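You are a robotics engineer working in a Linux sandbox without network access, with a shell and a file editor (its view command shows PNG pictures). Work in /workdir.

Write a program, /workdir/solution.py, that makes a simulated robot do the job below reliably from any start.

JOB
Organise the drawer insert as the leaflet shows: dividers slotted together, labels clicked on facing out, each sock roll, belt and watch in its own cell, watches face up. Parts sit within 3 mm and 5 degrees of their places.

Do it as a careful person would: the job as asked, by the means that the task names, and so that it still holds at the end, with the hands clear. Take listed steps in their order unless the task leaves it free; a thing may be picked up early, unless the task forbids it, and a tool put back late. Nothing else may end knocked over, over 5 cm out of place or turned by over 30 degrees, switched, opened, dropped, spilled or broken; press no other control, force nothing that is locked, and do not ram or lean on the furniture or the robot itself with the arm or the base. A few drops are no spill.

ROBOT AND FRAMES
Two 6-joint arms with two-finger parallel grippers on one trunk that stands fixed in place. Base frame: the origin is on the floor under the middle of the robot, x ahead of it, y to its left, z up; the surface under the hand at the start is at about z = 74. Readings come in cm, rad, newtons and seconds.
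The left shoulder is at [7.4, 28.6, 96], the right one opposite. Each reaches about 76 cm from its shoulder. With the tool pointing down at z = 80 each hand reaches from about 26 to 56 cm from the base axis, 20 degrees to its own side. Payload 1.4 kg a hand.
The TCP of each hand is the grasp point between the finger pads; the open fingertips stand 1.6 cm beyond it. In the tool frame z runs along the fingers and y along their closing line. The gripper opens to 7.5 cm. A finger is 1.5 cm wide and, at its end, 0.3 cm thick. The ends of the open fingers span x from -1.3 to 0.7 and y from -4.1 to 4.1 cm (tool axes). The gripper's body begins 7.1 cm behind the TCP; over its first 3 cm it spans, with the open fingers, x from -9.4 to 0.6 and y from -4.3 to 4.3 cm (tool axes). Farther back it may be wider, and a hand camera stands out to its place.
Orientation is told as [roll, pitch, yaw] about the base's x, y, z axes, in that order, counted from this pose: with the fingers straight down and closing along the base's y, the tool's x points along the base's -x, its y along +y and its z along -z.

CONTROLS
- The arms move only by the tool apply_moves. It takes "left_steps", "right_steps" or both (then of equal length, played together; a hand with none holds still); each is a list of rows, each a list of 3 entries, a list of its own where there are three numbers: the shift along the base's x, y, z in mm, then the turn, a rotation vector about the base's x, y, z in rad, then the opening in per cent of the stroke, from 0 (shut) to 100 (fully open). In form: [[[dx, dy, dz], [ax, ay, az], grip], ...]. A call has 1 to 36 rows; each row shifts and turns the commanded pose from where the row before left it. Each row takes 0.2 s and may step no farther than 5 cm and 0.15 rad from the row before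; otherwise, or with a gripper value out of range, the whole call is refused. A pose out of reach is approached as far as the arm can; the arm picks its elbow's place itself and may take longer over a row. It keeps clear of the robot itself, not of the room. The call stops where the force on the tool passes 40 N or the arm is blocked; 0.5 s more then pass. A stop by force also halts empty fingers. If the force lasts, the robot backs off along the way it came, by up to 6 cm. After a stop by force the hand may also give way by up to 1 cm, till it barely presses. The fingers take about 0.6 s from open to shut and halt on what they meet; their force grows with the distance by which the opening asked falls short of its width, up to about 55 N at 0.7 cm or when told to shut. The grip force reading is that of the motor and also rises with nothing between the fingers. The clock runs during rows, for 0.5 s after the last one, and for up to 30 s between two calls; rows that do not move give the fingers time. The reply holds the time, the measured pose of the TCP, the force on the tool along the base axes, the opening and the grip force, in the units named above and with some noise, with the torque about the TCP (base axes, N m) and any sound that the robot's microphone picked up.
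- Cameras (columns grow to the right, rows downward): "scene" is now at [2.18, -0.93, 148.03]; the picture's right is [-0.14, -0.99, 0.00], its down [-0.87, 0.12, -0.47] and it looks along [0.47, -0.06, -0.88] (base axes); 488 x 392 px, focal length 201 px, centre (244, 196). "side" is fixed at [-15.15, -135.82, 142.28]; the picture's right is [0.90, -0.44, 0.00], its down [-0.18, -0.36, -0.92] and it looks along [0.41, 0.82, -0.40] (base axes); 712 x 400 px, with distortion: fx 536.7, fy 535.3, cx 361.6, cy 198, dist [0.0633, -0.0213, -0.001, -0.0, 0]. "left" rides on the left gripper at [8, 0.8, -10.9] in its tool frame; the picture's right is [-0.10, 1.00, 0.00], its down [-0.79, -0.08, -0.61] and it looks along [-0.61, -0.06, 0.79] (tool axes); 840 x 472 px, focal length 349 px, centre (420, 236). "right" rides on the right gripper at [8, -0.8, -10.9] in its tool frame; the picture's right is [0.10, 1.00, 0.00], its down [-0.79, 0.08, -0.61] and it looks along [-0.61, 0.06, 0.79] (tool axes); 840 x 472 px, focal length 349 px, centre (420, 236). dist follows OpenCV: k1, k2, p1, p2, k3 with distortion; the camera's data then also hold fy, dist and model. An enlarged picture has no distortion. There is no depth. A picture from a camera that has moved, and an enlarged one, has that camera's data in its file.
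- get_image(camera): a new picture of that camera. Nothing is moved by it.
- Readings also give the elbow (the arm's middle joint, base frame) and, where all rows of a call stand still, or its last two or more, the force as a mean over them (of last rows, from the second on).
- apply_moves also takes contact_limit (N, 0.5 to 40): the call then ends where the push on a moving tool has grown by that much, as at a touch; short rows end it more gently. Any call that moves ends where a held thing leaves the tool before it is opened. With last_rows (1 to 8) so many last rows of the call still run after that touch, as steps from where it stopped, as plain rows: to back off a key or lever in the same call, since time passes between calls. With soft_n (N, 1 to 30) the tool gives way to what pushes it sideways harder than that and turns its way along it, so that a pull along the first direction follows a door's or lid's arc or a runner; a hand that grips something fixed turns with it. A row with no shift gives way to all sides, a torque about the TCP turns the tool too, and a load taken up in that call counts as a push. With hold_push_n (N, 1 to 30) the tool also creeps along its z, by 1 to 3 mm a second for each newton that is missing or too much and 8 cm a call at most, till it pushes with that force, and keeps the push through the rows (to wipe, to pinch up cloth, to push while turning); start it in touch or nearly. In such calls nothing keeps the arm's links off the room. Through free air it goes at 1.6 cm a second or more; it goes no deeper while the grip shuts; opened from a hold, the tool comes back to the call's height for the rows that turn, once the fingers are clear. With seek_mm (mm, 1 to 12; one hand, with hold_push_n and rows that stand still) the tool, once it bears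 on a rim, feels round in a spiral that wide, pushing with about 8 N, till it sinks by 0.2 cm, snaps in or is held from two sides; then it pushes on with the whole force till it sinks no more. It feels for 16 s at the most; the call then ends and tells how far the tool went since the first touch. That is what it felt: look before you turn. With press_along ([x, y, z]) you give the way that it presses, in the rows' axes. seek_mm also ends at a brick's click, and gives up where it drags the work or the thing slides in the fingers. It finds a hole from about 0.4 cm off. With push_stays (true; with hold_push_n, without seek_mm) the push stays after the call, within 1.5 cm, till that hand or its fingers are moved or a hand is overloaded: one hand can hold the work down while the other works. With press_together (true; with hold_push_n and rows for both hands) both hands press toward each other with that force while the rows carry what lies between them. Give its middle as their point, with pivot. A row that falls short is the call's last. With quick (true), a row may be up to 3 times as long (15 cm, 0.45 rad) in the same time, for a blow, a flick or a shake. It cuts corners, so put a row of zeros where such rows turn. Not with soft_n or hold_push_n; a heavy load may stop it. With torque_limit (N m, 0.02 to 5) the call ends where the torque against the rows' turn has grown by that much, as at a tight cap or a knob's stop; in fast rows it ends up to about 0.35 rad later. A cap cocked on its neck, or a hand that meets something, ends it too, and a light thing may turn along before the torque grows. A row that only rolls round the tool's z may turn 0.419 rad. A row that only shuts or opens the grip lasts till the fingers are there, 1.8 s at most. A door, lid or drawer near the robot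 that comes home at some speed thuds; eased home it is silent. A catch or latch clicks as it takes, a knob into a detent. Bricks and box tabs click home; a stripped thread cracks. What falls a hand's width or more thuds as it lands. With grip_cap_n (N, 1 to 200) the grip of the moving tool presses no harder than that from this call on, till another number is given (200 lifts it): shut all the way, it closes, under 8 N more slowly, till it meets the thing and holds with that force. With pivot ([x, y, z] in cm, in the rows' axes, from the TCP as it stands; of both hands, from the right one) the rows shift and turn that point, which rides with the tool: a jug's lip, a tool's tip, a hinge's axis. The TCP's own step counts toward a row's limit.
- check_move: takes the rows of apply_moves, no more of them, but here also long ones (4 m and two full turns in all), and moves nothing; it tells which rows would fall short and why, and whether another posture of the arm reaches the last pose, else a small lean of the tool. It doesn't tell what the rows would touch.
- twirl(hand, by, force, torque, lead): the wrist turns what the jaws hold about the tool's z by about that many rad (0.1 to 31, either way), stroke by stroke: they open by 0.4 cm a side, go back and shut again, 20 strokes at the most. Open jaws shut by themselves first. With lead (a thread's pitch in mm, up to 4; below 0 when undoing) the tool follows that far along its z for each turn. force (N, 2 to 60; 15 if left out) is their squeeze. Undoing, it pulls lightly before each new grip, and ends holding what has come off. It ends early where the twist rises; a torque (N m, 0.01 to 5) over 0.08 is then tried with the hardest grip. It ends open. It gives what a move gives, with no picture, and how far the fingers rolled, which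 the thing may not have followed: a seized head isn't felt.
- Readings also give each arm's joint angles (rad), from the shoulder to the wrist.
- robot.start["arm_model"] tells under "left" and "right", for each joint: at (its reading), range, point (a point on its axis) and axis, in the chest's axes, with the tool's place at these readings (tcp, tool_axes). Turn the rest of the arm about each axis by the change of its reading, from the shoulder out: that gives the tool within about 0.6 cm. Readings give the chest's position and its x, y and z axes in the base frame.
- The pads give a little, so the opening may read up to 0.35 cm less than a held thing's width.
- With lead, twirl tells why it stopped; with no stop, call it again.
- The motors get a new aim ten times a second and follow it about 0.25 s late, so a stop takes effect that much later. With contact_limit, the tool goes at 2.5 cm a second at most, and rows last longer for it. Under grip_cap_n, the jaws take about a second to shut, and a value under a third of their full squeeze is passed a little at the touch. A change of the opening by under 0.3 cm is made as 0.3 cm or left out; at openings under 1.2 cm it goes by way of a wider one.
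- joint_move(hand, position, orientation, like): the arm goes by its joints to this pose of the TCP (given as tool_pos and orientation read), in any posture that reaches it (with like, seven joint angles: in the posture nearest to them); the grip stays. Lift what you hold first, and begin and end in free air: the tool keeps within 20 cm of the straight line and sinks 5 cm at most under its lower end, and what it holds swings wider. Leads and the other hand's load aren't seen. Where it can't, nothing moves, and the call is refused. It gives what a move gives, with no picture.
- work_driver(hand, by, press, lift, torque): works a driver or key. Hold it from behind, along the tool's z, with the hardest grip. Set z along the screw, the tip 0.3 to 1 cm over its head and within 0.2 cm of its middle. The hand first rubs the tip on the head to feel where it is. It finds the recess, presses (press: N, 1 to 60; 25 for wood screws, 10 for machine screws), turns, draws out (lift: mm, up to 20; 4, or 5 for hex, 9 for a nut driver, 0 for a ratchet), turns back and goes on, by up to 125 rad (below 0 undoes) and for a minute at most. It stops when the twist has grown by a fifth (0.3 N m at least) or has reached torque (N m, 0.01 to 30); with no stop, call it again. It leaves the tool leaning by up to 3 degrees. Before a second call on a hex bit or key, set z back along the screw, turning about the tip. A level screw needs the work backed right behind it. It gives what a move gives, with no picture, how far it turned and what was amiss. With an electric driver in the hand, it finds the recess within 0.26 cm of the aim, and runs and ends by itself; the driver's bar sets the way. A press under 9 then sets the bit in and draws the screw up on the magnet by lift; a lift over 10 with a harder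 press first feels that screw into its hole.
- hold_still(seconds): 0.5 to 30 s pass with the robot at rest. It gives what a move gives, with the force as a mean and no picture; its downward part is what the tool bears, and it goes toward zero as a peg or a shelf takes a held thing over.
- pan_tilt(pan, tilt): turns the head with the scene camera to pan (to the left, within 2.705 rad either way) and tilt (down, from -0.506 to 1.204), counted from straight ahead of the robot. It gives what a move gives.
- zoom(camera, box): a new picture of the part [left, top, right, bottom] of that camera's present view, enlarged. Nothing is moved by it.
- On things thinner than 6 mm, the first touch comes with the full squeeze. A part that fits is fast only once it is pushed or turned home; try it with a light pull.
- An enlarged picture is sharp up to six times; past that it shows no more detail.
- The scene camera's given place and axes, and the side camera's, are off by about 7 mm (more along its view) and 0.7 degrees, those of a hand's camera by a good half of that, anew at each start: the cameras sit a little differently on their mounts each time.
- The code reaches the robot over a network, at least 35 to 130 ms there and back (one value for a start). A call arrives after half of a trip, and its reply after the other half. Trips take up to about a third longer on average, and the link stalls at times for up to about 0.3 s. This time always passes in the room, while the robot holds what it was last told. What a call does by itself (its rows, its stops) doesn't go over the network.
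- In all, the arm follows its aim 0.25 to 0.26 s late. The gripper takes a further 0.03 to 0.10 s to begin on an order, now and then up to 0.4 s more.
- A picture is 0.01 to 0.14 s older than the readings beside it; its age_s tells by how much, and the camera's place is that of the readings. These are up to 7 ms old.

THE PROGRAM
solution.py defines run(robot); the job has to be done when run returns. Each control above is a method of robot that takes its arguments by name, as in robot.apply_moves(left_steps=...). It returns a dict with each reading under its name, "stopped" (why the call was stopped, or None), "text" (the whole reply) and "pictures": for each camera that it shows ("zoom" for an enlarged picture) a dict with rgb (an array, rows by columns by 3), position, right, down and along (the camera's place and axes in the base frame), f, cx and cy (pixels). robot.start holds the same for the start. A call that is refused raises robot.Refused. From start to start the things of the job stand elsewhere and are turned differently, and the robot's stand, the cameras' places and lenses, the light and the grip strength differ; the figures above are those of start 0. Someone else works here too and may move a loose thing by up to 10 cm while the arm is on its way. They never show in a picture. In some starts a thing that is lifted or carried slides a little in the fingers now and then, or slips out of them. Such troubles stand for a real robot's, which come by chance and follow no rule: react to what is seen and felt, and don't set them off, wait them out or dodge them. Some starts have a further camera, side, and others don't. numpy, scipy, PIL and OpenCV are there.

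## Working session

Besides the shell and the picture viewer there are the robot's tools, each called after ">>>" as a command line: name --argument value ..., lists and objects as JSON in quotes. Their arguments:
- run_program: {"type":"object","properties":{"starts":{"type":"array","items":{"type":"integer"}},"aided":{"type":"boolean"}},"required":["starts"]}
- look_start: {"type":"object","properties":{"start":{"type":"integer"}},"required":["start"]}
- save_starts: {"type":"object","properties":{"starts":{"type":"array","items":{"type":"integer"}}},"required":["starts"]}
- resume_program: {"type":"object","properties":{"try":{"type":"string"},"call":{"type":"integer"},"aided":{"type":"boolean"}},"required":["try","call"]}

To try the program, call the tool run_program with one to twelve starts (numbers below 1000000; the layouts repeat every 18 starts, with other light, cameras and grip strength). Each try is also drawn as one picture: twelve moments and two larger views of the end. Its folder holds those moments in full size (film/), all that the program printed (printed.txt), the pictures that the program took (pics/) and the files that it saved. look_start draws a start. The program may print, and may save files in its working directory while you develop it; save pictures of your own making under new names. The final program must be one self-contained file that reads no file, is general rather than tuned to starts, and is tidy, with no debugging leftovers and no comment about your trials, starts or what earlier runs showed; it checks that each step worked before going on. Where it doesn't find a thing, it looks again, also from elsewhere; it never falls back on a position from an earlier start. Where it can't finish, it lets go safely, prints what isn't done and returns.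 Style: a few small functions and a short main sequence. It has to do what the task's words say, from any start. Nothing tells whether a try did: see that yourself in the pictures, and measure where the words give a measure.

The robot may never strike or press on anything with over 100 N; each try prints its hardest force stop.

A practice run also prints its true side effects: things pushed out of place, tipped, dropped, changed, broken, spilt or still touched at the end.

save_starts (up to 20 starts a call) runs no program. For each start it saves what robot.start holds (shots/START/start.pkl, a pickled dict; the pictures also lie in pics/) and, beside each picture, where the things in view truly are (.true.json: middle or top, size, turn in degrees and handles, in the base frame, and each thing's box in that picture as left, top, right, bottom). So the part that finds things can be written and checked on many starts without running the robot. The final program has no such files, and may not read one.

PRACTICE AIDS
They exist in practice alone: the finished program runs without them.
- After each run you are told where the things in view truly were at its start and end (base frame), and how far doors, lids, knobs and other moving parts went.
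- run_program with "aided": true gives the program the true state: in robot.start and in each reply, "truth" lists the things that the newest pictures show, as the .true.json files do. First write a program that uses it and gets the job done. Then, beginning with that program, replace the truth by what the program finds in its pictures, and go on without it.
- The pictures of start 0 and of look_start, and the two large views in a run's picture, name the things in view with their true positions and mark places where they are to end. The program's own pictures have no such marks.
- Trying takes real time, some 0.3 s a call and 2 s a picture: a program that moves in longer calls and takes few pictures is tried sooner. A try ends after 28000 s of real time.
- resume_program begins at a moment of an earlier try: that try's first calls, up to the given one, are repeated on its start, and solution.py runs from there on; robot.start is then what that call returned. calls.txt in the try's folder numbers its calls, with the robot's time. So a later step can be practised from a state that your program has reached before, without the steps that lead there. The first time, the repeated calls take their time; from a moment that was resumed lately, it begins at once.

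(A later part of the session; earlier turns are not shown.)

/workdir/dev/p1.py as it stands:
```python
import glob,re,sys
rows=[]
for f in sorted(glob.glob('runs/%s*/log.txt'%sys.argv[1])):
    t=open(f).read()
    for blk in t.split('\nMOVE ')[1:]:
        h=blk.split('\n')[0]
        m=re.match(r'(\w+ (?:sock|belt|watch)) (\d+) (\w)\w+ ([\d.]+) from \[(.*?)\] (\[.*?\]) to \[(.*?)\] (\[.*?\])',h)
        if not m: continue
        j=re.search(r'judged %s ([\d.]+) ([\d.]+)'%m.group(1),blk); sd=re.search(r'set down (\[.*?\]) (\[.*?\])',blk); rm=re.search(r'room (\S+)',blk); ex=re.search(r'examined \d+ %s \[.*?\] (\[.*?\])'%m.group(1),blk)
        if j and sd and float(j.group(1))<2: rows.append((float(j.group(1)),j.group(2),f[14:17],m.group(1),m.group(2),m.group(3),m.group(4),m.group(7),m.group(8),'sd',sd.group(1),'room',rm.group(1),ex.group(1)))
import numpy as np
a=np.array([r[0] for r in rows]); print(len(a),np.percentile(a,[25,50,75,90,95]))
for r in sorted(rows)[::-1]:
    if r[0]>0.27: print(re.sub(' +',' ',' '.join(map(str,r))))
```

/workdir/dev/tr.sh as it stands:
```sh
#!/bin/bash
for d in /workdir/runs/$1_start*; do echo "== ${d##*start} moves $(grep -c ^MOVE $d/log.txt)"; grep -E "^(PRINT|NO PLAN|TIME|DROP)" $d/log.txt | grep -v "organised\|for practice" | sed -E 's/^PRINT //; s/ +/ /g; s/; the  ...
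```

```bash
cd /workdir && ls runs | tail -20 && grep -n -i "insert" runs/042_start145/log.txt | cut -c1-220 | head -40
```

```text
039_start140
039_start141
039_start142
039_start143
041_start133
041_start134
041_start135
041_start137
042_start144
042_start145
042_start146
042_start147
042_start148
042_start149
042_start150
042_start151
042_start152
042_start153
042_start154
042_start155
27:  insert 0.85 [ 0.   -0.01 -0.02]
38:  insert 0.9 [ 0.   -0.01 -0.01]
49:  insert 0.93 [ 0.   -0.01  0.01]
60:  insert 0.85 [-0.   -0.01 -0.01]
71:  insert 0.75 [-0.   -0.02 -0.03]
78:  insert 0.84 [-0.   -0.03 -0.09]
87:  insert 0.83 [-0.01 -0.02 -0.04]
102:  insert 0.84 [-0.01 -0.02 -0.02]
112:  insert 0.83 [-0.01 -0.02 -0.03]
116:  insert 0.84 [-0.01 -0.01 -0.05]
126:  insert 0.85 [-0.   -0.03 -0.06]
134:  insert 0.84 [-0.02  0.02 -0.15]
146:  insert 0.83 [-0.03  0.03 -0.15]
150:  insert 0.82 [-0.03  0.03 -0.14]
160:  insert 0.99 [ 0.    0.07 -0.15]
169:  insert 0.98 [-0.05  0.12  0.03]
181:  insert 0.82 [-0.04  0.06 -0.13]
185:  insert 0.84 [-0.03  0.05 -0.14]
195:  insert 0.88 [-0.02  0.09 -0.1 ]
203:  insert 0.9 [-0.05  0.14 -0.24]
204:  insert 0.85 [ 0.01 -0.02 -0.03]
243:  insert 0.81 [0.02 0.   0.03]
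248:  insert 0.84 [ 0.02  0.   -0.01]
260:  insert 0.85 [ 0.02 -0.01 -0.04]
265:  insert 0.86 [ 0.03 -0.01 -0.06]
277:  insert 0.8 [ 0.02 -0.01 -0.03]
282:  insert 0.85 [ 0.02 -0.01 -0.05]
294:  insert 0.82 [ 0.02 -0.02 -0.01]
299:  insert 0.84 [ 0.02 -0.01 -0.  ]
308:  insert 0.82 [ 0.03 -0.03 -0.05]
321:  insert 0.85 [ 0.03 -0.02 -0.01]
337:  insert 0.82 [ 0.03 -0.01 -0.02]
342:  insert 0.83 [ 0.03 -0.02 -0.01]
354:  insert 0.89 [ 0.03 -0.02 -0.02]
358:  insert 0.81 [ 0.04  0.03 -0.03]
362:  insert 0.86 [ 0.04  0.02 -0.02]
366:  insert 0.84 [ 0.04 -0.   -0.03]
373:  insert 0.8 [ 1.11 -8.9   1.92]
389:  insert 0.78 [-0.    0.01  0.03]
394:  insert 0.8 [0.01 0.01 0.02]
```

```bash
cd /workdir && dev/tr.sh 042 2>&1 | cut -c1-220 | head -80; python dev/p1.py 042 2>&1 | cut -c1-220 | head -40
```

```text
== 144 moves 25
== 145 moves 31
734 teal sock: the fingers do not get down beside it
816 red sock: the hand has caught on something; trying again
825 red sock: the hand has caught on something; trying again
840 red sock: the hand has caught on something; trying again
855 red sock: the hand has caught on something
983 brown belt: it is not where it was
1019 brown belt: the hand has caught on something; trying again
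1034 brown belt: the hand has caught on something; trying again
1052 brown belt: the hand has caught on something; trying again
1236 gold watch: it is not where it was
== 146 moves 24
== 147 moves 23
== 148 moves 25
== 149 moves 26
== 150 moves 24
== 151 moves 26
== 152 moves 35
92 back long divider: it is not seated
630 grey sock: the left arm stopped: row 1 (row 1: the arm would meet the robot's body; short by 0.3 cm and 0.
654 grey sock: the left arm stopped: row 3 (row 3: the arm would meet the robot's body; short by 0.4 cm and 0.
737 black sock: the fingers did not catch it
939 black belt: the right arm stopped: stopped in row 10 (right hand): the held thing left the tool
1149 blue watch: the fingers do not get down beside it
1158 blue watch: the right arm stopped: row 22 (row 22: the arm would meet the robot's body; short by 0.2 cm a
1172 blue watch: the right arm stopped: row 4 (row 4: the arm would meet the robot's body; short by 0.7 cm and
== 153 moves 25
481 white sock: the fingers did not catch it
== 154 moves 25
493 white sock: the fingers did not catch it
== 155 moves 30
786 pink sock: it is not where it was
144 [0.08  0.12  0.16  0.217 0.277]
0.55 0.0 144 brown belt 793 r 5.7 -0.03 -3.68 0.95 [yaw 90 lean 0] sd [-0.04 -0.01 -0. ] room 0.3 [-0.3 -4.16 2.34]
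0.44 1.9 149 gold watch 967 r 5.25 8. -11.25 1.9 [yaw -0 lean 35] sd [ 0.01 0.01 -0.01] room 0.35 [ 7.57 -11.2 3.03]
0.36 0.0 145 pink sock 655 r 5.6 7.97 3.85 0.95 [yaw -0 lean 35] sd [-0.1 0.05 -0.05] room 0.25 [7.62 3.95 3.27]
0.32 0.9 152 blue watch 1225 r 4.45 0. -11.25 0.95 [yaw 90 lean 0] sd [-0.3 -0.2 -0.01] room 0.58 [ -0.2 -11.51 3.02]
0.31 0.0 146 cream belt 828 r 5.7 -8. -3.75 1.9 [yaw 45 lean 10] sd [-0.07 -0.08 -0.07] room 0.04 [-8.12 -4.04 2.32]
0.3 1.0 152 black sock 753 r 4.9 -8. 11.25 1.4 [yaw 90 lean 20] sd [0.01 0.05 0.05] room 0.31 [-7.97 11.55 3.17]
0.28 2.1 155 red watch 1198 r 4.45 -8. -11.25 1.4 [yaw 90 lean 0] sd [ 0.06 0.11 -0.04] room 0.57 [ -7.73 -11.18 3.04]
0.28 2.1 145 grey sock 574 r 5.6 -0. 11.39 1.4 [yaw -0 lean 35] sd [-0.02 0. -0.11] room 0.29 [-0.27 11.45 3.23]
```

```bash
cd /workdir && sed -n 325,400p runs/042_start145/log.txt | cut -c1-200; ls runs/042_start145
```

```text
   item teal sock [-0.73 -0.39] at [ 14.59 -31.93   0.02] [-0.55 -1.    0.02] [ 0.  0. -0.]
  examined 744 teal sock [1.02 0.74] [ 13.27 -36.07   2.43] up 1.00
look 746 right share 0.74 at [  8.93 -38.11  11.06] moved [0.   0.02 0.  ] [-0.05 -0.03 -0.01] t 0.1
look 748 right share 0.71 at [ 10.37 -32.15  11.16] moved [ 0.02  0.03 -0.01] [0.04 0.02 0.03] t 0.1
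look 751 right share 0.62 at [  9.46 -37.7   11.5 ] moved [-0.02 -0.04  0.01] [-0.07 -0.02 -0.04] t 0.1
   item teal sock [1.06 0.76] at [ 13.31 -36.16  -0.01] [ 0.05 -0.09 -0.01] [-2. -0.  0.]
  examined 751 teal sock [1.11 0.76] [ 13.31 -36.08   2.39] up 1.00
  judged teal sock 42.14 9.1 False
MOVE teal sock 751 right 4.9 from [ 13.31 -36.08   0.  ] [yaw -81 lean 41] to [-0.03  3.89  0.95] [yaw 90 lean 41] set_down t 1643.2
look 755 right share 0.62 at [ 12.61 -32.94   9.7 ] moved [-0.05  0.06 -0.02] [0.15 0.04 0.02] t 0.6
   item teal sock [1.12 0.83] at [ 13.23 -36.14   0.02] [-0.08 -0.07  0.02] [-3.  0.  1.]
  picked 766 width 4.73 of 4.9 force 17.0 [-0.07 -0.13 -0.27]
  insert 0.82 [ 0.03 -0.01 -0.02]
look 771 right share 0.64 at [ 0.12  3.07 10.37] moved [-0.   -0.05 -0.01] [-0.01  0.04 -0.04] t 0.1
  measure teal sock (0.6, array([0.01, 0.08, 0.06]), array([-0.3, -0. , -0. ]))
  set down [ 0.01  0.09 -0.03] [ 0.11 -0.11  0.21]
  room 0.27
  insert 0.83 [ 0.03 -0.02 -0.01]
look 786 left share 0.81 at [ 0.99  7.27 12.81] moved [-0.03 -0.04  0.  ] [ 0.01  0.06 -0.  ] t 0.2
look 789 left share 0.67 at [-1.47  7.88 12.25] moved [-0.01  0.03  0.01] [ 0.01 -0.14 -0.  ] t 0.2
look 791 left share 0.74 at [-3.89  3.44 12.38] moved [-0.    0.01  0.  ] [-0.01  0.07 -0.02] t 0.1
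   item teal sock [1.13 0.88] at [-0.07  3.99  0.84] [-0.04  0.1   0.04] [ 1.  1. -0.]
  examined 791 teal sock [1.18 0.88] [-0.03  3.95  3.24] up 1.00
  judged teal sock 0.06 0.3 True
checkpoint teal_sock 791
MOVE red sock 791 right 4.9 from [ -2.34 -39.78  -0.13] [yaw -84 lean 20] to [-8.03  3.92  0.95] [yaw 90 lean 20] set_down t 1711.8
look 796 right share 0.68 at [ -2.82 -38.05  10.53] moved [-0.02  0.03  0.02] [-0.04 -0.08  0.02] t 0.1
   item red sock [1.27 0.97] at [ -2.33 -39.76  -0.05] [0.01 0.03 0.08] [-1.  2.  0.]
  picked 801 width 4.78 of 4.9 force 16.8 [ 0.02 -0.06 -0.04]
  insert 0.89 [ 0.03 -0.02 -0.02]
look 806 right share 0.73 at [-8.35  3.23 10.88] moved [-0.03 -0.08  0.  ] [-0.1   0.03 -0.02] t 0.1
  measure red sock (0.26, array([ 0.01,  0.01, -0.24]), array([-0., -0.,  0.])) (0.43, array([-0.09, -0.76, -0.11]), array([-27.4,   0.1,   0.3]))
PRINT 816 red sock: the hand has caught on something; trying again
  insert 0.81 [ 0.04  0.03 -0.03]
look 820 right share 0.63 at [-7.93  2.57 10.88] moved [ 0.01 -0.04 -0.01] [-0.01 -0.05 -0.02] t 0.1
  measure red sock (0.17, array([-0.04,  0.17,  0.  ]), array([0., 0., 0.])) (0.36, array([-0.11,  1.16,  1.64]), array([ 4.7, -0. ,  0.1]))
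PRINT 825 red sock: the hand has caught on something; trying again
  insert 0.86 [ 0.04  0.02 -0.02]
look 829 right share 0.67 at [-7.8   1.79  9.54] moved [-0.01  0.01 -0.01] [-0.02 -0.04  0.01] t 0.1
  measure red sock (0.27, array([-0.03, -0.36, -0.15]), array([ 0.1, -0. , -0. ])) (0.38, array([0.12, 0.87, 1.32]), array([3.9, 0. , 0. ]))
PRINT 840 red sock: the hand has caught on something; trying again
  insert 0.84 [ 0.04 -0.   -0.03]
look 844 right share 0.61 at [-7.69  1.03  8.69] moved [0.   0.03 0.01] [ 0.01 -0.01  0.02] t 0.1
  measure red sock (0.14, array([-0.05, -0.09, -0.11]), array([-0.1, -0. ,  0. ])) (0.33, array([-0.01,  0.22,  0.09]), array([-0.,  0., -0.]))
PRINT 855 red sock: the hand has caught on something
TROUBLE 855 red sock the hand has caught on something
look 859 right share 0.30 at [ -3.23 -36.63   6.81] moved [0. 0. 0.] [0. 0. 0.] t 0.7
  measure red sock (0.75, array([ 0.02, -0.2 ,  0.05]), array([-0.,  0., -0.]))
  insert 0.8 [ 1.11 -8.9   1.92]
look 872 right share 0.64 at [ -3.33 -43.53  11.59] moved [-0.01 -0.08 -0.05] [-0.15 -0.19  0.04] t 0.1
look 874 right share 0.59 at [ -4.72 -37.35  11.81] moved [0.04 0.02 0.03] [-0.05  0.01 -0.02] t 0.1
look 876 right share 0.71 at [ -6.61 -40.64  11.25] moved [-0.01 -0.01  0.01] [-0.    0.05 -0.03] t 0.1
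   item red sock [1.24 0.95] at [ -2.15 -37.71   0.01] [0.16 2.74 0.01] [ 3. -1.  1.]
  examined 876 red sock [1.29 0.95] [ -2.27 -37.71   2.41] up 1.00
look 878 right share 0.65 at [ -3.27 -40.89  11.69] moved [-0.01 -0.02  0.  ] [-0.06 -0.18  0.04] t 0.1
look 880 right share 0.72 at [ -6.25 -38.37  11.68] moved [ 0.01 -0.02  0.01] [-0.06  0.11 -0.11] t 0.1
look 882 right share 0.68 at [ -3.97 -41.42  11.32] moved [ 0.03 -0.04 -0.03] [ 0.02 -0.08  0.04] t 0.1
   item red sock [1.09 0.85] at [ -2.31 -37.7    0.06] [-0.05  0.    0.06] [-0. -0. -0.]
  examined 882 red sock [1.14 0.85] [ -2.32 -37.69   2.46] up 1.00
  judged red sock 32.79 4.6 False
MOVE red sock 882 right 4.9 from [ -2.32 -37.69   0.  ] [yaw -84 lean 20] to [-7.05 -5.25  0.95] [yaw 92 lean 20] set_down t 1911.9
look 886 right share 0.75 at [ -2.46 -36.05  11.46] moved [ 0.    0.04 -0.02] [ 0.02 -0.   -0.01] t 0.1
   item red sock [1.26 0.98] at [ -2.25 -37.8   -0.04] [ 0.07 -0.12 -0.04] [-1.  1.  0.]
  picked 897 width 4.76 of 4.9 force 17.0 [-0.17  0.11  0.12]
  insert 0.78 [-0.    0.01  0.03]
look 902 right share 0.74 at [-7.17 -6.   11.29] moved [-0.01 -0.05  0.03] [-0.11  0.05  0.01] t 0.1
  measure red sock (0.62, array([ 0.05, -0.11,  0.08]), array([-0.2,  0. , -0. ]))
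  set down [ 0.03 -0.11  0.01] [-0.11 -0.16 -0.11]
  room 0.44
  insert 0.8 [0.01 0.01 0.02]
look 918 right share 0.74 at [-8.59 -2.35 12.59] moved [ 0.03  0.06 -0.02] [ 0.11 -0.01 -0.03] t 0.1
look 920 right share 0.80 at [-10.81  -6.7   12.44] moved [-0.    0.02  0.01] [ 0.03 -0.03  0.05] t 0.1
look 922 right share 0.81 at [-12.68  -1.13  10.2 ] moved [ 0.04  0.05 -0.03] [ 0.16 -0.06 -0.03] t 0.1
   item red sock [1.01 0.79] at [-7.13 -5.34  0.92] [-0.08 -0.09  0.12] [-0.  0. -0.]
  examined 922 red sock [1.06 0.79] [-7.11 -5.33  3.32] up 1.00
  judged red sock 0.1 0.3 True
calls.pkl
calls.txt
ck_100_back_long_divider.pkl
ck_1198_brown_belt.pkl
ck_1233_cream_belt.pkl
ck_1282_gold_watch.pkl
ck_1319_blue_watch.pkl
ck_1348_red_watch.pkl
ck_134_front_long_divider.pkl
ck_1362_black_sock.pkl
ck_168_right_short_divider.pkl
ck_200_middle_short_divider.pkl
ck_233_left_short_divider.pkl
ck_359_pink_label.pkl
ck_440_green_label.pkl
ck_521_yellow_label.pkl
ck_574_white_sock.pkl
ck_616_grey_sock.pkl
ck_655_black_sock.pkl
ck_716_pink_sock.pkl
ck_791_teal_sock.pkl
ck_922_red_sock.pkl
ck_979_black_belt.pkl
film
film.png
log.txt
pics
printed.txt
solution.py
views.pkl
```

```bash
cd /workdir && cat dev/c1.py dev/bf.sh dev/ends.py; cat src/j_items.py src/z_main.py
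```

```text
import pickle,sys,numpy as np
np.set_printoptions(precision=2,suppress=True,linewidth=170)
C=pickle.load(open(f'/workdir/runs/{sys.argv[1]}/calls.pkl','rb')); a,b=int(sys.argv[2]),int(sys.argv[3])
for n,name,kw,r in C:
    if a<=n<=b:
        s='right' if 'right_steps' in kw or kw.get('hand')=='right' else 'left' if 'left_steps' in kw or kw.get('hand')=='left' else None
        if not s: print(n,name,kw.get('camera','')); continue
        rows=kw.get(s+'_steps',[[[0,0,0],[0,0,0],0]])
        print(n,'%.1f'%r['time'],s[0],len(rows),'d',np.sum([x[0] for x in rows],0).round(1),(np.sum([x[1] for x in rows],0)*57.3).round(1),'g%.1f'%(rows[-1][2]*.075),'->',np.array(r[s+'_tool_pos']),'F',np.array(r[s+'_wrist_force']).round(),'w',r[s+'_width'],r[s+'_grasp_force'],r.get('stopped') or '',r.get('heard') or '')
#!/bin/bash
# usage: bf.sh run pattern before [after] [width]
grep -vE "^look|^ \[|ITEM TABLE|^checkpoint|^TROUBLE" /workdir/runs/$1/log.txt | grep -m1 -B$3 -A${4:-0} -E "$2" | sed -E 's/array\(//g; s/\]\)/]/g; s/ +/ /g; s/\[ /[/g; s/ \]/]/g; s/(-?)0\.( |,|\])/0\2/g; s/np.float64//g' | cut -c1-${5:-160}
import sys, glob, re, os
from PIL import Image, ImageDraw
runs = sorted(glob.glob(f'runs/{sys.argv[1]}_start*'), key=lambda r: int(r.split('start')[1]))
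if len(sys.argv) > 2: runs = runs[int(sys.argv[2]):int(sys.argv[3])]
tiles = []
for r in runs:
    fs = sorted(glob.glob(r + '/pics/*_zoom.png'), key=lambda f: int(os.path.basename(f).split('_')[0]))
    im = Image.open(fs[-1]).convert('RGB')
    w, h = im.size
    im = im.crop((int(w*.14), int(h*.16), int(w*.86), int(h*.86))).resize((480, 375), Image.LANCZOS)
    ImageDraw.Draw(im).text((4, 4), r[5:] + ' ' + os.path.basename(fs[-1]), fill=(255, 0, 0))
    tiles.append(im)
n = 3
out = Image.new('RGB', (480*n, 375*((len(tiles)+n-1)//n)))
for k, t in enumerate(tiles): out.paste(t, (480*(k % n), 375*(k//n)))
out.save('dev/t.png'); print(out.size, w, h)
# ---------------------------------------------------------------- socks, belts and watches

ITEM_AREA = [(-8, -26), (-8, -44), (5, -44), (15, -44), (15, -24), (5, -26)]


class Item(Part):
    squeeze, loose, hover, headroom, watched, sure = 20, (0.2, 0.3), 6.7, 9.0, False, 0.55
    placings = 3                        # how often it may yet be set into its cell, if it lies there
    ROUND, ACROSS, ENDS = np.arange(0, 360, 15), (90, 270), (0, 180)
    # for each kind: the yaws of a hold, its width, and its heights with their costs
    HOLDS = {'sock': [(ACROSS, 4.9, {2.7: 0, 3.3: 0.4}), (ENDS, 5.6, {2.9: 0.1, 3.6: 0.4, 4.1: 0.8})],
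             'belt': [(ROUND, 5.7, {2.1: 0, 2.6: 0.4})],
             'watch': [(ACROSS, 4.45, {2.2: 0, 2.8: 0.4}), (ENDS, 5.25, {2.3: 0.2, 2.9: 0.6}),
                       (ROUND, 3.6, {4.6: LAST_RESORT})]}
    SIDES = [ry(a * DEG) for a in (0, 180, 90, -90)] + [rx(a * DEG) for a in (90, -90)]

    def __init__(self, name, shape, place):
        super().__init__(name, shape, place)
        self.kind, self.centre = name.split()[1], Thing(shape).middle()
        self.vain = []                  # where it has been looked for in vain
        self.alike = self.SIDES[:{'sock': 4, 'belt': 2, 'watch': 1}[self.kind]]

    def tilt(self):
        return np.arccos(self.T[2, 2].clip(-1, 1)) / DEG

    def slack(self, T):
        return 0.6 if T[2, 2] > 0.99 and abs(T[2, 3] - FLOOR_Z) < 0.3 else 1.2

    def vantage(self, arm, hand):
        pose = raised(hand, 3.5) @ shift(z=-4)
        return pose if arm.room(pose) > 0.06 else raised(hand, 6)

    def turns(self):
        """The yaws in which it looks the same."""
        return np.array(self.ROUND if self.kind == 'belt' else self.ENDS) * DEG

    def grasps(self):
        """From above when it stands; from all round when it has tipped over."""
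        if self.tilt() < 22:
            return [grasp_at((0, 0, height), hand_pose(0, yaw * DEG, lean * DEG)[:3, :3], 0.7, width, cost)
                    for yaws, width, heights in self.HOLDS[self.kind]
                    for height, cost in heights.items() for yaw in yaws
                    for lean in (-25, -12, 0, 10, 20, 28, 35, 41, 46)]
        square = [(rz(a * DEG) @ ry(b * DEG), 0) for a in (0, 90, 180, 270) for b in range(0, 360, 10)]
        skew = [(self.T[:3, :3].T @ hand_pose(0, yaw * DEG, lean * DEG)[:3, :3], 1.2)
                for yaw in self.ROUND for lean in (0, 20, 30, 40)]
        widths = [np.ptp(self.shape.corners @ R[:, 1]) + 0.15 for R, _ in square + skew]
        return [grasp_at(self.centre, R, depth, width, cost * width / 5 + 0.3 * (0.5 - depth))
                for (R, cost), width in zip(square + skew, widths) if width < 6.4 for depth in (0.5, -0.3, -0.9)]

    def spots(self, bench, place, turns, drops):
        """The ways to set it upright at a place, unless another item lies there."""
        others = [item for item in bench.items if item.known and item is not self]
        if any(norm(item.middle() - place[:3, 3]) < 5.5 for item in others):
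            return []
        return [Spot(shift(z=drop) @ place @ frame(rz(yaw)), place @ frame(rz(yaw)), set_down, drop)
                for yaw in turns for drop in drops]

    def free_places(self, bench):
        """Some places on the mat with room around them."""
        spots = np.insert(mesh(np.arange(-10, 13, 2), np.arange(-38, -21, 2)), 2, 2, axis=1)
        room = np.min([t.distance(spots, 5) for t in bench.things(self, bench.rack)], 0)
        spots = spots[room >= min(4.2, room.max()), :2]
        return [shift(*min(spots, key=lambda p: norm(p - best))) for best in ((-10, -24), (-4, -24), (2, -32))]

    def refuges(self, bench, tilts=()):
        """The ways to lay it on the mat as it is, or with these tilts; the more upright the better."""
        spots = []
        for place, R, yaw in itertools.product(self.free_places(bench)[1:] + [shift(2, 28)],
                                               [self.T[:3, :3], *tilts], np.arange(8) * 45 * DEG):
            T = place @ frame(rz(yaw) @ R) @ shift(*-self.centre)
            T = shift(z=0.25 - apply(T, self.shape.corners)[:, 2].min()) @ T
            if R[2, 2] > self.T[2, 2] or norm(apply(T, self.centre) - self.middle()) > 5:
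                spots.append(Spot(T, T, set_down, 4 * (1 - R[2, 2]) + (place[1, 3] > 0)))
        return spots

    def goals(self, bench):
        """Its cell; but when it has tipped over, it is first set upright on the mat."""
        if self.tilt() < 22:
            drops = () if self.in_cell() and self.placings <= 0 else (0.15, 0.6, 1.1)
            return self.spots(bench, self.place, self.turns(), drops)
        tilts = [turn(a * DEG) for turn in (rx, ry) for a in (28, -28, 90, -90, 118, -118)]
        return self.refuges(bench, [R for R in tilts if R[2, 2] > self.T[2, 2] + 0.3] + [np.eye(3)])

    def stops(self, bench):
        """It can wait in an empty cell near the middle, or on a free part of the mat."""
        cells = [bench.insert.T @ shift(x, y, FLOOR_Z) for x in (-8, 0) for y in (-3.75, 3.75)]
        places = [T for T in cells + self.free_places(bench) if norm(gap(T, self.place)) > 1 and self.tilt() < 22]
        return [spot for T in places for spot in self.spots(bench, T, np.arange(4) * 90 * DEG, (0.15,))]

    def refit(self, bench, views, reaches):
        """Its best fit to views, from where it is thought to be."""
        best = max((polish(views, self.shape, self.T, bench.scenery(self), reach) for reach in reaches),
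                   key=lambda f: f.merit)
        log('   item', self.name, np.array(best[:2]), 'at', best.T[:3, 3], gap(self.T, best.T)[:3], (gap(self.T, best.T)[3:] / DEG).round())
        spin = gap(self.T, best.T)[3:] @ best.T[:3, 2] * (self.kind == 'belt')
        return best._replace(T=best.T @ frame(rz(-spin)))

    def still_there(self, bench, views):
        best = self.refit(bench, views, (0, 0.3))
        return best.share > 0.3 and norm(gap(self.T, best.T)[:3]) < 0.5

    def adopt(self, T):
        """Takes on the most upright pose that looks like this one; a nearly flat one is made flat."""
        middle, R = apply(T, self.centre), max((T[:3, :3] @ R for R in self.alike), key=lambda R: R[2, 2])
        level = min((TABLE_Z, 0, FLOOR_Z), key=lambda z: abs(middle[2] - self.centre[2] - z))
        if self.kind == 'belt':
            R = R @ rz(np.arctan2(-R[2, 0], R[2, 1]))
        self.T = frame(R, middle) @ shift(*-self.centre)
        if self.tilt() < 7 and abs(self.T[2, 3] - level) < 0.3:
            self.T = frame(rz(np.arctan2(R[1, 0], R[0, 0])), (*middle[:2], level))

    def examine(self, bench):
        """Looks at it from several sides for how it lies; tells whether it is there."""
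        sides = [self.SIDES[k] for k in ((0, 1, 2, 4) if self.kind == 'watch' else (0, 4))]
        for _ in range(3):
            point = self.middle()
            views = bench.inspect(point, 3, 10)
            if not views:
                break
            best = self.refit(bench, views, (0, 0.4))
            best = best._replace(merit=best.merit + 0.05)
            if best.share < 0.62:
                best = max(best, fit_item(views, self.shape, sides, point, bench.scenery()), key=lambda f: f.merit)
            for v in views: keep(None, 'examine ' + self.name, v, [Thing(self.shape, best.T, self.name), self] + [t for t in bench.parts if t.known])
            log('  examined', bench.robot.n, self.name, np.array(best[:2]), apply(best.T, self.centre), 'up %.2f' % best.T[2, 2])
            if best.merit > 0.25:
                self.adopt(best.T)
            if norm((self.middle() - point)[:2]) < 2.5:
                return best.merit > 0.42 and best.share > 0.3
        return False

    def leads(self, bench):
        """Poses where it may be: where it was, then where something like it shows on the table."""
        if self.T is not None:
            yield self.T
        self.T = None
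        views = survey(bench, ITEM_AREA + [(6, -9), (-7, -9), (-7, 8), (6, 8), (2, 26)])
        taken = np.array([item.middle()[:2] for item in bench.items if item.T is not None] + self.vain)
        xy = mesh(np.arange(-17, 30, 1.25), np.arange(-59, 38, 1.25))
        xy, cells = xy[(xy[:, 0] < 23) | (xy[:, 1] < -6)], np.array([item.place[:2, 3] for item in bench.items])
        xy, cells = [places[norm(places[:, None] - taken).min(1) > 2.3] for places in (xy, cells)]
        spots = likely_spots(views, [self.name], xy, 4) + list(cells)
        for T in item_leads(views, self.name, spots, bench.scenery())[:2]:
            yield T
            self.vain.append(T[:2, 3])

    def locate(self, bench):
        if bench.unseen:
            find_all_items(bench)
        last = self.T
        for self.T in self.leads(bench):
            if self.known or self.examine(bench):
                break
        else:
            self.T = last
            raise Trouble('it was not found')
        off, turned = self.misfit()
        self.done = off < 0.28 and turned < 4.5
        log('  judged', self.name, round(off, 2), round(turned, 1), self.done)

    def confirm(self, bench, arm):
        view = bench.balance(bench.look(arm), self)
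        best = self.refit(bench, [view], (0, 0.7, 0.7)); keep(None, 'confirm', view, [Thing(self.shape, best.T, self.name)])
        if best.share < 0.3 or norm(gap(self.T, best.T)[:3]) > 0.8 or norm(gap(self.T, best.T)[3:]) > 15 * DEG:
            raise Trouble('it is not where it was')
        self.T = best.T

    def misfit(self):
        """How far (cm, degrees) it is from its place."""
        x = min((gap(self.T, self.place @ frame(rz(yaw))) for yaw in self.turns()), key=lambda x: abs(x[5]))
        return norm(x[:3]), self.tilt() if self.kind == 'belt' else norm(x[3:]) / DEG

    def in_cell(self):
        return self.misfit()[0] < 1.9 and self.tilt() < 10

    def nearly_placed(self):
        return self.in_cell() and self.misfit()[1] < 4.5

    def review(self, bench, arm):
        self.known, self.placings = False, self.placings - int(self.in_cell())


def survey(bench, points=()):
    """Views from the head, which show whether the items are still in their places, and of these points."""
    views = [bench.balance(view, *bench.items) for view in bench.from_above((2, -35, 2), (0, 0, 2))]
    bench.follow_insert()
    for item in bench.items:
        item.known = item.done or item.known and item.still_there(bench, views)
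    views = [bench.balance(view) for view in views]
    views += [view for point in points for view in bench.inspect((*point, 3), 1, 14)]
    for v in views: keep(None, 'items', v, [t for t in bench.parts if t.known])
    return views


def find_all_items(bench):
    """Tells the waiting items apart; one that lies askew is left to be examined in its turn."""
    views, xy = survey(bench, ITEM_AREA), mesh(np.arange(-17, 23, 1.25), np.arange(-55, -10, 1.25))
    poses = find_items(views, list(ITEMS), xy[(xy[:, 1] < -18) | (xy[:, 0] > 15)])
    for item in bench.items:
        item.T, item.known = poses[item.name], poses[item.name] is not None
    bench.unseen = []
    for item, best in [(item, item.refit(bench, views, (0, 0.3))) for item in bench.items if item.known]:
        flat = len(set(ground(apply(item.T, 0.7 * item.shape.corners)))) == 1
        item.T, item.known = best.T, flat and best.share > 0.35


def make_items():
    return [Item(name, shape, shift(*cell, FLOOR_Z)) for name, (shape, cell) in ITEMS.items()]
# ---------------------------------------------------------------- the job

def clear_hands(bench):
    """Empties both hands and takes them aside, in a second go if the first is cut short."""
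    for arm in bench.arms * 2:
        with contextlib.suppress(Trouble, bench.robot.Refused):
            if arm.held or arm.astray:
                recover(bench, arm)
            bench.park(arm)


def prepare(bench, tries=3):
    """Finds the kit and calibrates both arms."""
    try:
        clear_hands(bench)
        bench.find_kit()
        bench.calibrate(bench.right)
        bench.park(bench.right)
        bench.calibrate(bench.left)
    except Trouble as trouble:
        if tries == 1:
            raise
        print(f'{trouble}; trying again')
        prepare(bench, tries - 1)


def do_step(bench, parts, attempts=2):
    """One step of the leaflet; a part that gives trouble is tried again after the others."""
    for attempt in range(attempts):
        for part in parts:
            if not part.done:
                part.known = part.known and not attempt
                bring(bench, part)
                checkpoint(bench, part.name.replace(' ', '_'))
    return all(part.done for part in parts)


def check_items(bench):
    """Looks over the filled insert from the head, and sees to items that have been disturbed."""
    views = [bench.balance(view, *bench.items) for view in bench.from_above(bench.insert.middle())]
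    bench.follow_insert()
    for item in bench.items:
        if item.known and not item.still_there(bench, views):
            item.known = item.done = False
    do_step(bench, bench.items, 1)


def organise(bench):
    prepare(bench)
    if not (do_step(bench, bench.dividers[:2]) and do_step(bench, bench.dividers[2:])):
        raise Trouble('without all dividers there are no cells to fill')
    bench.insert.shape = SHADED_INSERT
    for parts in bench.labels, bench.items[:6], bench.items[6:]:
        do_step(bench, parts)
    check_items(bench)


def run(robot):
    bench = Bench(robot, make_dividers(), make_labels(), make_items())
    try:
        organise(bench)
    except Exception as trouble:        # whatever has gone wrong, the hands are to end empty and clear
        print(f'Stopping: {trouble}')
    clear_hands(bench)
    missing = [part.name for part in bench.parts if not part.done]
    print('Not done: ' + ', '.join(missing) if missing else 'The drawer insert is organised.')
```

```bash
cd /workdir && python dev/c1.py 042_start145 800 872 | cut -c1-210
```

```text
800 1770.0 r 2 d [0.7 0.  0. ] [-0.  -0.3 -0.8] g6.1 -> [ 43.14 -43.53  77.88] F [0. 0. 3.] w 6.14 0.0  
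801 1772.0 r 1 d [0. 0. 0.] [0. 0. 0.] g0.0 -> [ 43.11 -43.52  77.81] F [ 0. -1.  1.] w 4.78 16.8  
802 1774.8 r 11 d [ 6.6 -2.1 75.9] [-0.6 -1.9  0. ] g0.0 -> [ 43.09 -43.5   83.63] F [ 0. -0. -3.] w 4.78 17.7  
803 1782.6 r 36 d [-42.7 414.6  23.2] [ 10.4  -0.1 166.8] g0.0 -> [39.06 -2.74 87.23] F [-5. -4. -1.] w 4.73 16.3  
804 1784.6 r 7 d [-14.9  18.3 -16.8] [-0.2  0.9  8.5] g0.0 -> [37.55 -0.95 85.63] F [-4. -4. -1.] w 4.73 16.3  
805 zoom scene
806 get_image right
807 zoom scene
808 1790.4 r 21 d [ 7.3 -8.1 -5.7] [29.1 -2.  -1.6] g0.0 -> [38.23 -1.47 84.16] F [ 2.  1. -1.] w 4.73 16.4  
809 1792.6 r 8 d [ -3.3  -2.3 -40.9] [-1.   1.1  0.5] g0.0 -> [38.16 -1.56 81.86] F [-1. -2.  4.] w 4.73 16.2  
810 1793.6 r 2 d [1.9 6.4 3.4] [-0.1 -0.5 -0.1] g0.0 -> [38.05 -1.4  81.68] F [-0. -3.  2.] w 4.73 16.3  
811 1794.5 r 2 d [ 0.1  0.  -0.6] [-0.1 -0.  -0. ] g0.0 -> [38.04 -1.4  81.66] F [-2. -3.  4.] w 4.73 16.7  
812 1795.5 r 2 d [-0.3  0.3 -0.5] [-0.1 -0.   0. ] g0.0 -> [38.04 -1.4  81.66] F [-1. -4.  3.] w 4.73 16.0  
813 1796.5 r 2 d [-0.1  0.2 -0.5] [-0.1 -0.   0. ] g0.0 -> [38.04 -1.38 81.65] F [-3. -5.  4.] w 4.73 16.2  
814 1797.5 r 2 d [ 0.4  0.2 -0.4] [ 0.  -0.6  0.6] g0.0 -> [38.05 -1.38 81.64] F [-4. -5.  4.] w 4.73 16.1  
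815 1799.5 r 7 d [ -5.7  -3.  -24.7] [-0.5  0.8  0. ] g0.0 -> [38.   -1.42 80.62] F [-4. -8. 12.] w 4.73 16.5  
816 1801.0 r 4 d [5.1 2.6 3.8] [ 0.5 -0.7 -0. ] g0.0 -> [38.05 -1.4  80.62] F [-8. -8. 11.] w 4.73 16.5  
817 1803.4 r 9 d [ 5.2 -5.7 75.6] [ 0.7 -1.1 -1. ] g0.0 -> [38.14 -1.61 85.29] F [-0.  2. -4.] w 4.73 16.5  
818 1804.8 r 4 d [-3.9  4.6  1.9] [-0.1  0.8  0.2] g0.0 -> [38.07 -1.41 85.51] F [-0. -1. -3.] w 4.73 16.3  
819 zoom scene
820 get_image right
821 zoom scene
822 1807.6 r 6 d [ -3.5 -11.3 -45.4] [-5.9  1.4  0.9] g0.0 -> [37.89 -2.27 82.44] F [-3. -2.  1.] w 4.73 16.7  
823 1808.6 r 2 d [11.2  1.1 16.6] [ 1.7 -2.9 -0.7] g0.0 -> [38.34 -2.33 82.56] F [ 1.  1. -3.] w 4.73 16.4  
824 1810.8 r 8 d [-10.4  -5.7 -46.1] [-1.6  3.2 -0.6] g0.0 -> [38.85 -1.75 80.67] F [-0. -0.  5.] w 4.73 16.5  
825 1812.2 r 4 d [-3.2 -2.3 -1.3] [-0.6  0.5  0.5] g0.0 -> [38.84 -1.76 80.66] F [-2. -1.  4.] w 4.73 16.7  
826 1814.2 r 7 d [17.  10.1 60.3] [ 2.9 -4.9  0. ] g0.0 -> [38.88 -1.93 83.92] F [-2. -0. -2.] w 4.73 16.9  
827 1815.8 r 5 d [-8.  -4.5  1.4] [-1.3  2.3  0.1] g0.0 -> [38.3  -2.37 84.19] F [ 0.  0. -3.] w 4.73 16.2  
828 zoom scene
829 get_image right
830 zoom scene
831 1818.5 r 6 d [ -9.7  -8.4 -44.2] [-5.   1.6  0.9] g0.0 -> [38.38 -2.33 82.4 ] F [-0. -0.  4.] w 4.73 16.9  
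832 1820.0 r 4 d [-2.2 -6.3 -2.4] [-0.8  1.2 -0.6] g0.0 -> [38.5  -2.49 82.33] F [-2.  0.  4.] w 4.73 16.9  
833 1821.1 r 3 d [ 0.5 -2.2 -0.9] [-0.2  0.2 -0.3] g0.0 -> [38.52 -2.48 82.29] F [-0.  1.  4.] w 4.73 16.4  
834 1822.3 r 3 d [-0.4 -0.9 -0.8] [-0.2  0.2 -0.1] g0.0 -> [38.5  -2.45 82.27] F [-2.  1.  4.] w 4.73 16.6  
835 1823.5 r 3 d [-0.7 -0.5 -0.7] [-0.1  0.1  0. ] g0.0 -> [38.51 -2.46 82.27] F [-0.  2.  4.] w 4.73 15.8  
836 1824.7 r 3 d [-0.9 -0.9 -0.7] [-0.2  0.7 -0.8] g0.0 -> [38.51 -2.46 82.25] F [0. 2. 4.] w 4.73 16.9  
837 1825.9 r 3 d [ 0.  -0.9 -0.5] [-0.1  0.1 -0.1] g0.0 -> [38.52 -2.46 82.23] F [-0.  2.  4.] w 4.73 16.8  
838 1827.1 r 3 d [-0.2 -0.6 -0.5] [-0.1  0.1 -0.1] g0.0 -> [38.51 -2.45 82.22] F [-2.  2.  5.] w 4.73 16.7  
839 1829.7 r 10 d [  3.9   2.3 -26.1] [ 0.7 -1.2  0. ] g0.0 -> [39.11 -1.87 80.59] F [-1.  0.  9.] w 4.73 16.5  
840 1831.7 r 7 d [-4.2 -3.1 -1.3] [-0.8  0.7  0.6] g0.0 -> [39.1  -1.9  80.57] F [-2. -0.  9.] w 4.73 16.5  
841 1833.6 r 6 d [27.3 16.3 58.9] [ 4.2 -7.   0. ] g0.0 -> [39.33 -1.93 82.58] F [-1.  2. -3.] w 4.73 16.1  
842 1835.4 r 6 d [-15.5  -7.8   5.6] [-2.3  3.9  0.3] g0.0 -> [38.37 -3.16 83.33] F [ 1.  1. -3.] w 4.73 16.5  
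843 zoom scene
844 get_image right
845 zoom scene
846 1837.9 r 5 d [ -6.6  -7.3 -36.8] [-1.2  2.  -0.4] g0.0 -> [38.98 -2.53 82.27] F [-2.  1.  5.] w 4.73 16.4  
847 1839.3 r 4 d [-5.5 -2.9 -1.5] [-0.7  1.3  0.3] g0.0 -> [38.94 -2.54 82.24] F [-2.  2.  4.] w 4.73 16.1  
848 1840.7 r 4 d [ 0.2 -0.4 -0.2] [-0.1 -0.  -0. ] g0.0 -> [38.92 -2.52 82.21] F [-4.  2.  4.] w 4.73 16.2  
849 1842.2 r 4 d [-0.9 -0.5 -0.5] [-0.2  0.6 -0.7] g0.0 -> [38.91 -2.52 82.21] F [-2.  2.  4.] w 4.73 16.2  
850 1843.5 r 4 d [ 0.  -0.5 -0.4] [-0.1  0.1 -0.1] g0.0 -> [38.92 -2.54 82.21] F [-2.  3.  4.] w 4.73 16.6  
851 1844.9 r 4 d [-0.6 -0.5 -0.6] [-0.1  0.1 -0. ] g0.0 -> [38.91 -2.54 82.2 ] F [-0.  3.  3.] w 4.73 16.8  
852 1846.3 r 4 d [-0.1 -0.2 -0.3] [-0.1  0.  -0. ] g0.0 -> [38.91 -2.53 82.19] F [-1.  2.  4.] w 4.73 16.2  
853 1847.7 r 4 d [ 0.6 -0.1 -0.1] [-0.  -0.5  0.6] g0.0 -> [38.93 -2.54 82.18] F [-2.  1.  4.] w 4.73 16.2  
854 1850.3 r 10 d [  5.3   3.  -25.5] [ 0.9 -1.5 -0.1] g0.0 -> [39.32 -1.87 80.62] F [-2.  0.  9.] w 4.73 16.4  
855 1852.5 r 8 d [-6.  -3.7 -1.5] [-0.9  1.5 -0. ] g0.0 -> [39.31 -1.9  80.6 ] F [-2.  2.  8.] w 4.73 16.4  
856 1854.5 r 7 d [26.8 22.4 69.9] [ 4.7 -7.5  0.3] g0.0 -> [39.25 -2.79 82.95] F [-0.  0. -2.] w 4.73 16.8  
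857 1862.4 r 36 d [  39.9 -334.5  -13.7] [ -24.9   12.  -153.3] g0.0 -> [ 44.24 -35.83  82.95] F [0. 0. 0.] w 4.73 16.8  
858 1865.4 r 12 d [-17.1 -52.  -16.3] [ -7.   -2.6 -19.5] g0.0 -> [ 42.28 -40.96  81.32] F [-2.  1.  0.] w 4.73 17.1  
859 get_image right
860 zoom scene
861 1867.7 r 4 d [  0.5  11.1 -21.3] [ 1.6 -0.9  0.8] g0.0 -> [ 42.21 -40.5   79.45] F [ 1. -0.  1.] w 4.73 16.9  
862 1868.9 r 3 d [10.  -0.2 21.4] [-0.2 -2.4  0.1] g0.0 -> [ 42.29 -40.38  80.02] F [-0. -1. -3.] w 4.73 16.8  
863 1869.9 r 2 d [  0.3  -4.2 -13. ] [-1.5  0.8 -0.2] g0.0 -> [ 42.66 -40.58  79.86] F [-4. -0.  0.] w 4.73 16.9  
864 1870.8 r 2 d [ 0.1  0.3 13.8] [ 1.5 -1.1 -0.4] g0.0 -> [ 42.76 -40.49  80.12] F [ 1.  1. -2.] w 4.73 16.7  
865 1873.1 r 8 d [-10.4  -3.1 -45.2] [-1.3  2.3 -0.2] g0.0 -> [ 42.81 -41.15  78.99] F [-2.  2. 13.] w 4.73 16.5  
866 1874.7 r 5 d [ 0.6  4.  -1.8] [ 1.5 -0.1  0.2] g0.0 -> [ 42.83 -41.09  78.92] F [ 0.  4. 14.] w 4.73 17.2  
867 1876.0 r 3 d [0. 0. 0.] [0. 0. 0.] g5.8 -> [ 42.71 -40.63  77.61] F [1. 1. 4.] w 5.85 0.0  
868 1878.8 r 11 d [ 7.5 -0.8 81.7] [-0.3 -2.4  0. ] g5.8 -> [ 42.56 -40.56  83.7 ] F [-0.  1. -2.] w 5.85 0.1  
869 zoom scene
870 1880.1 r 1 d [0. 0. 0.] [0. 0. 0.] g7.5 -> [ 42.61 -40.57  83.8 ] F [ 0.  0. -3.] w 7.49 0.0  
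871 1885.5 r 23 d [ -8.5 -68.4  15.6] [ 59.1  -0.6 -25.2] g7.5 -> [ 42.2  -47.38  86.39] F [-3.  3.  0.] w 7.49 0.0  
872 get_image right
```

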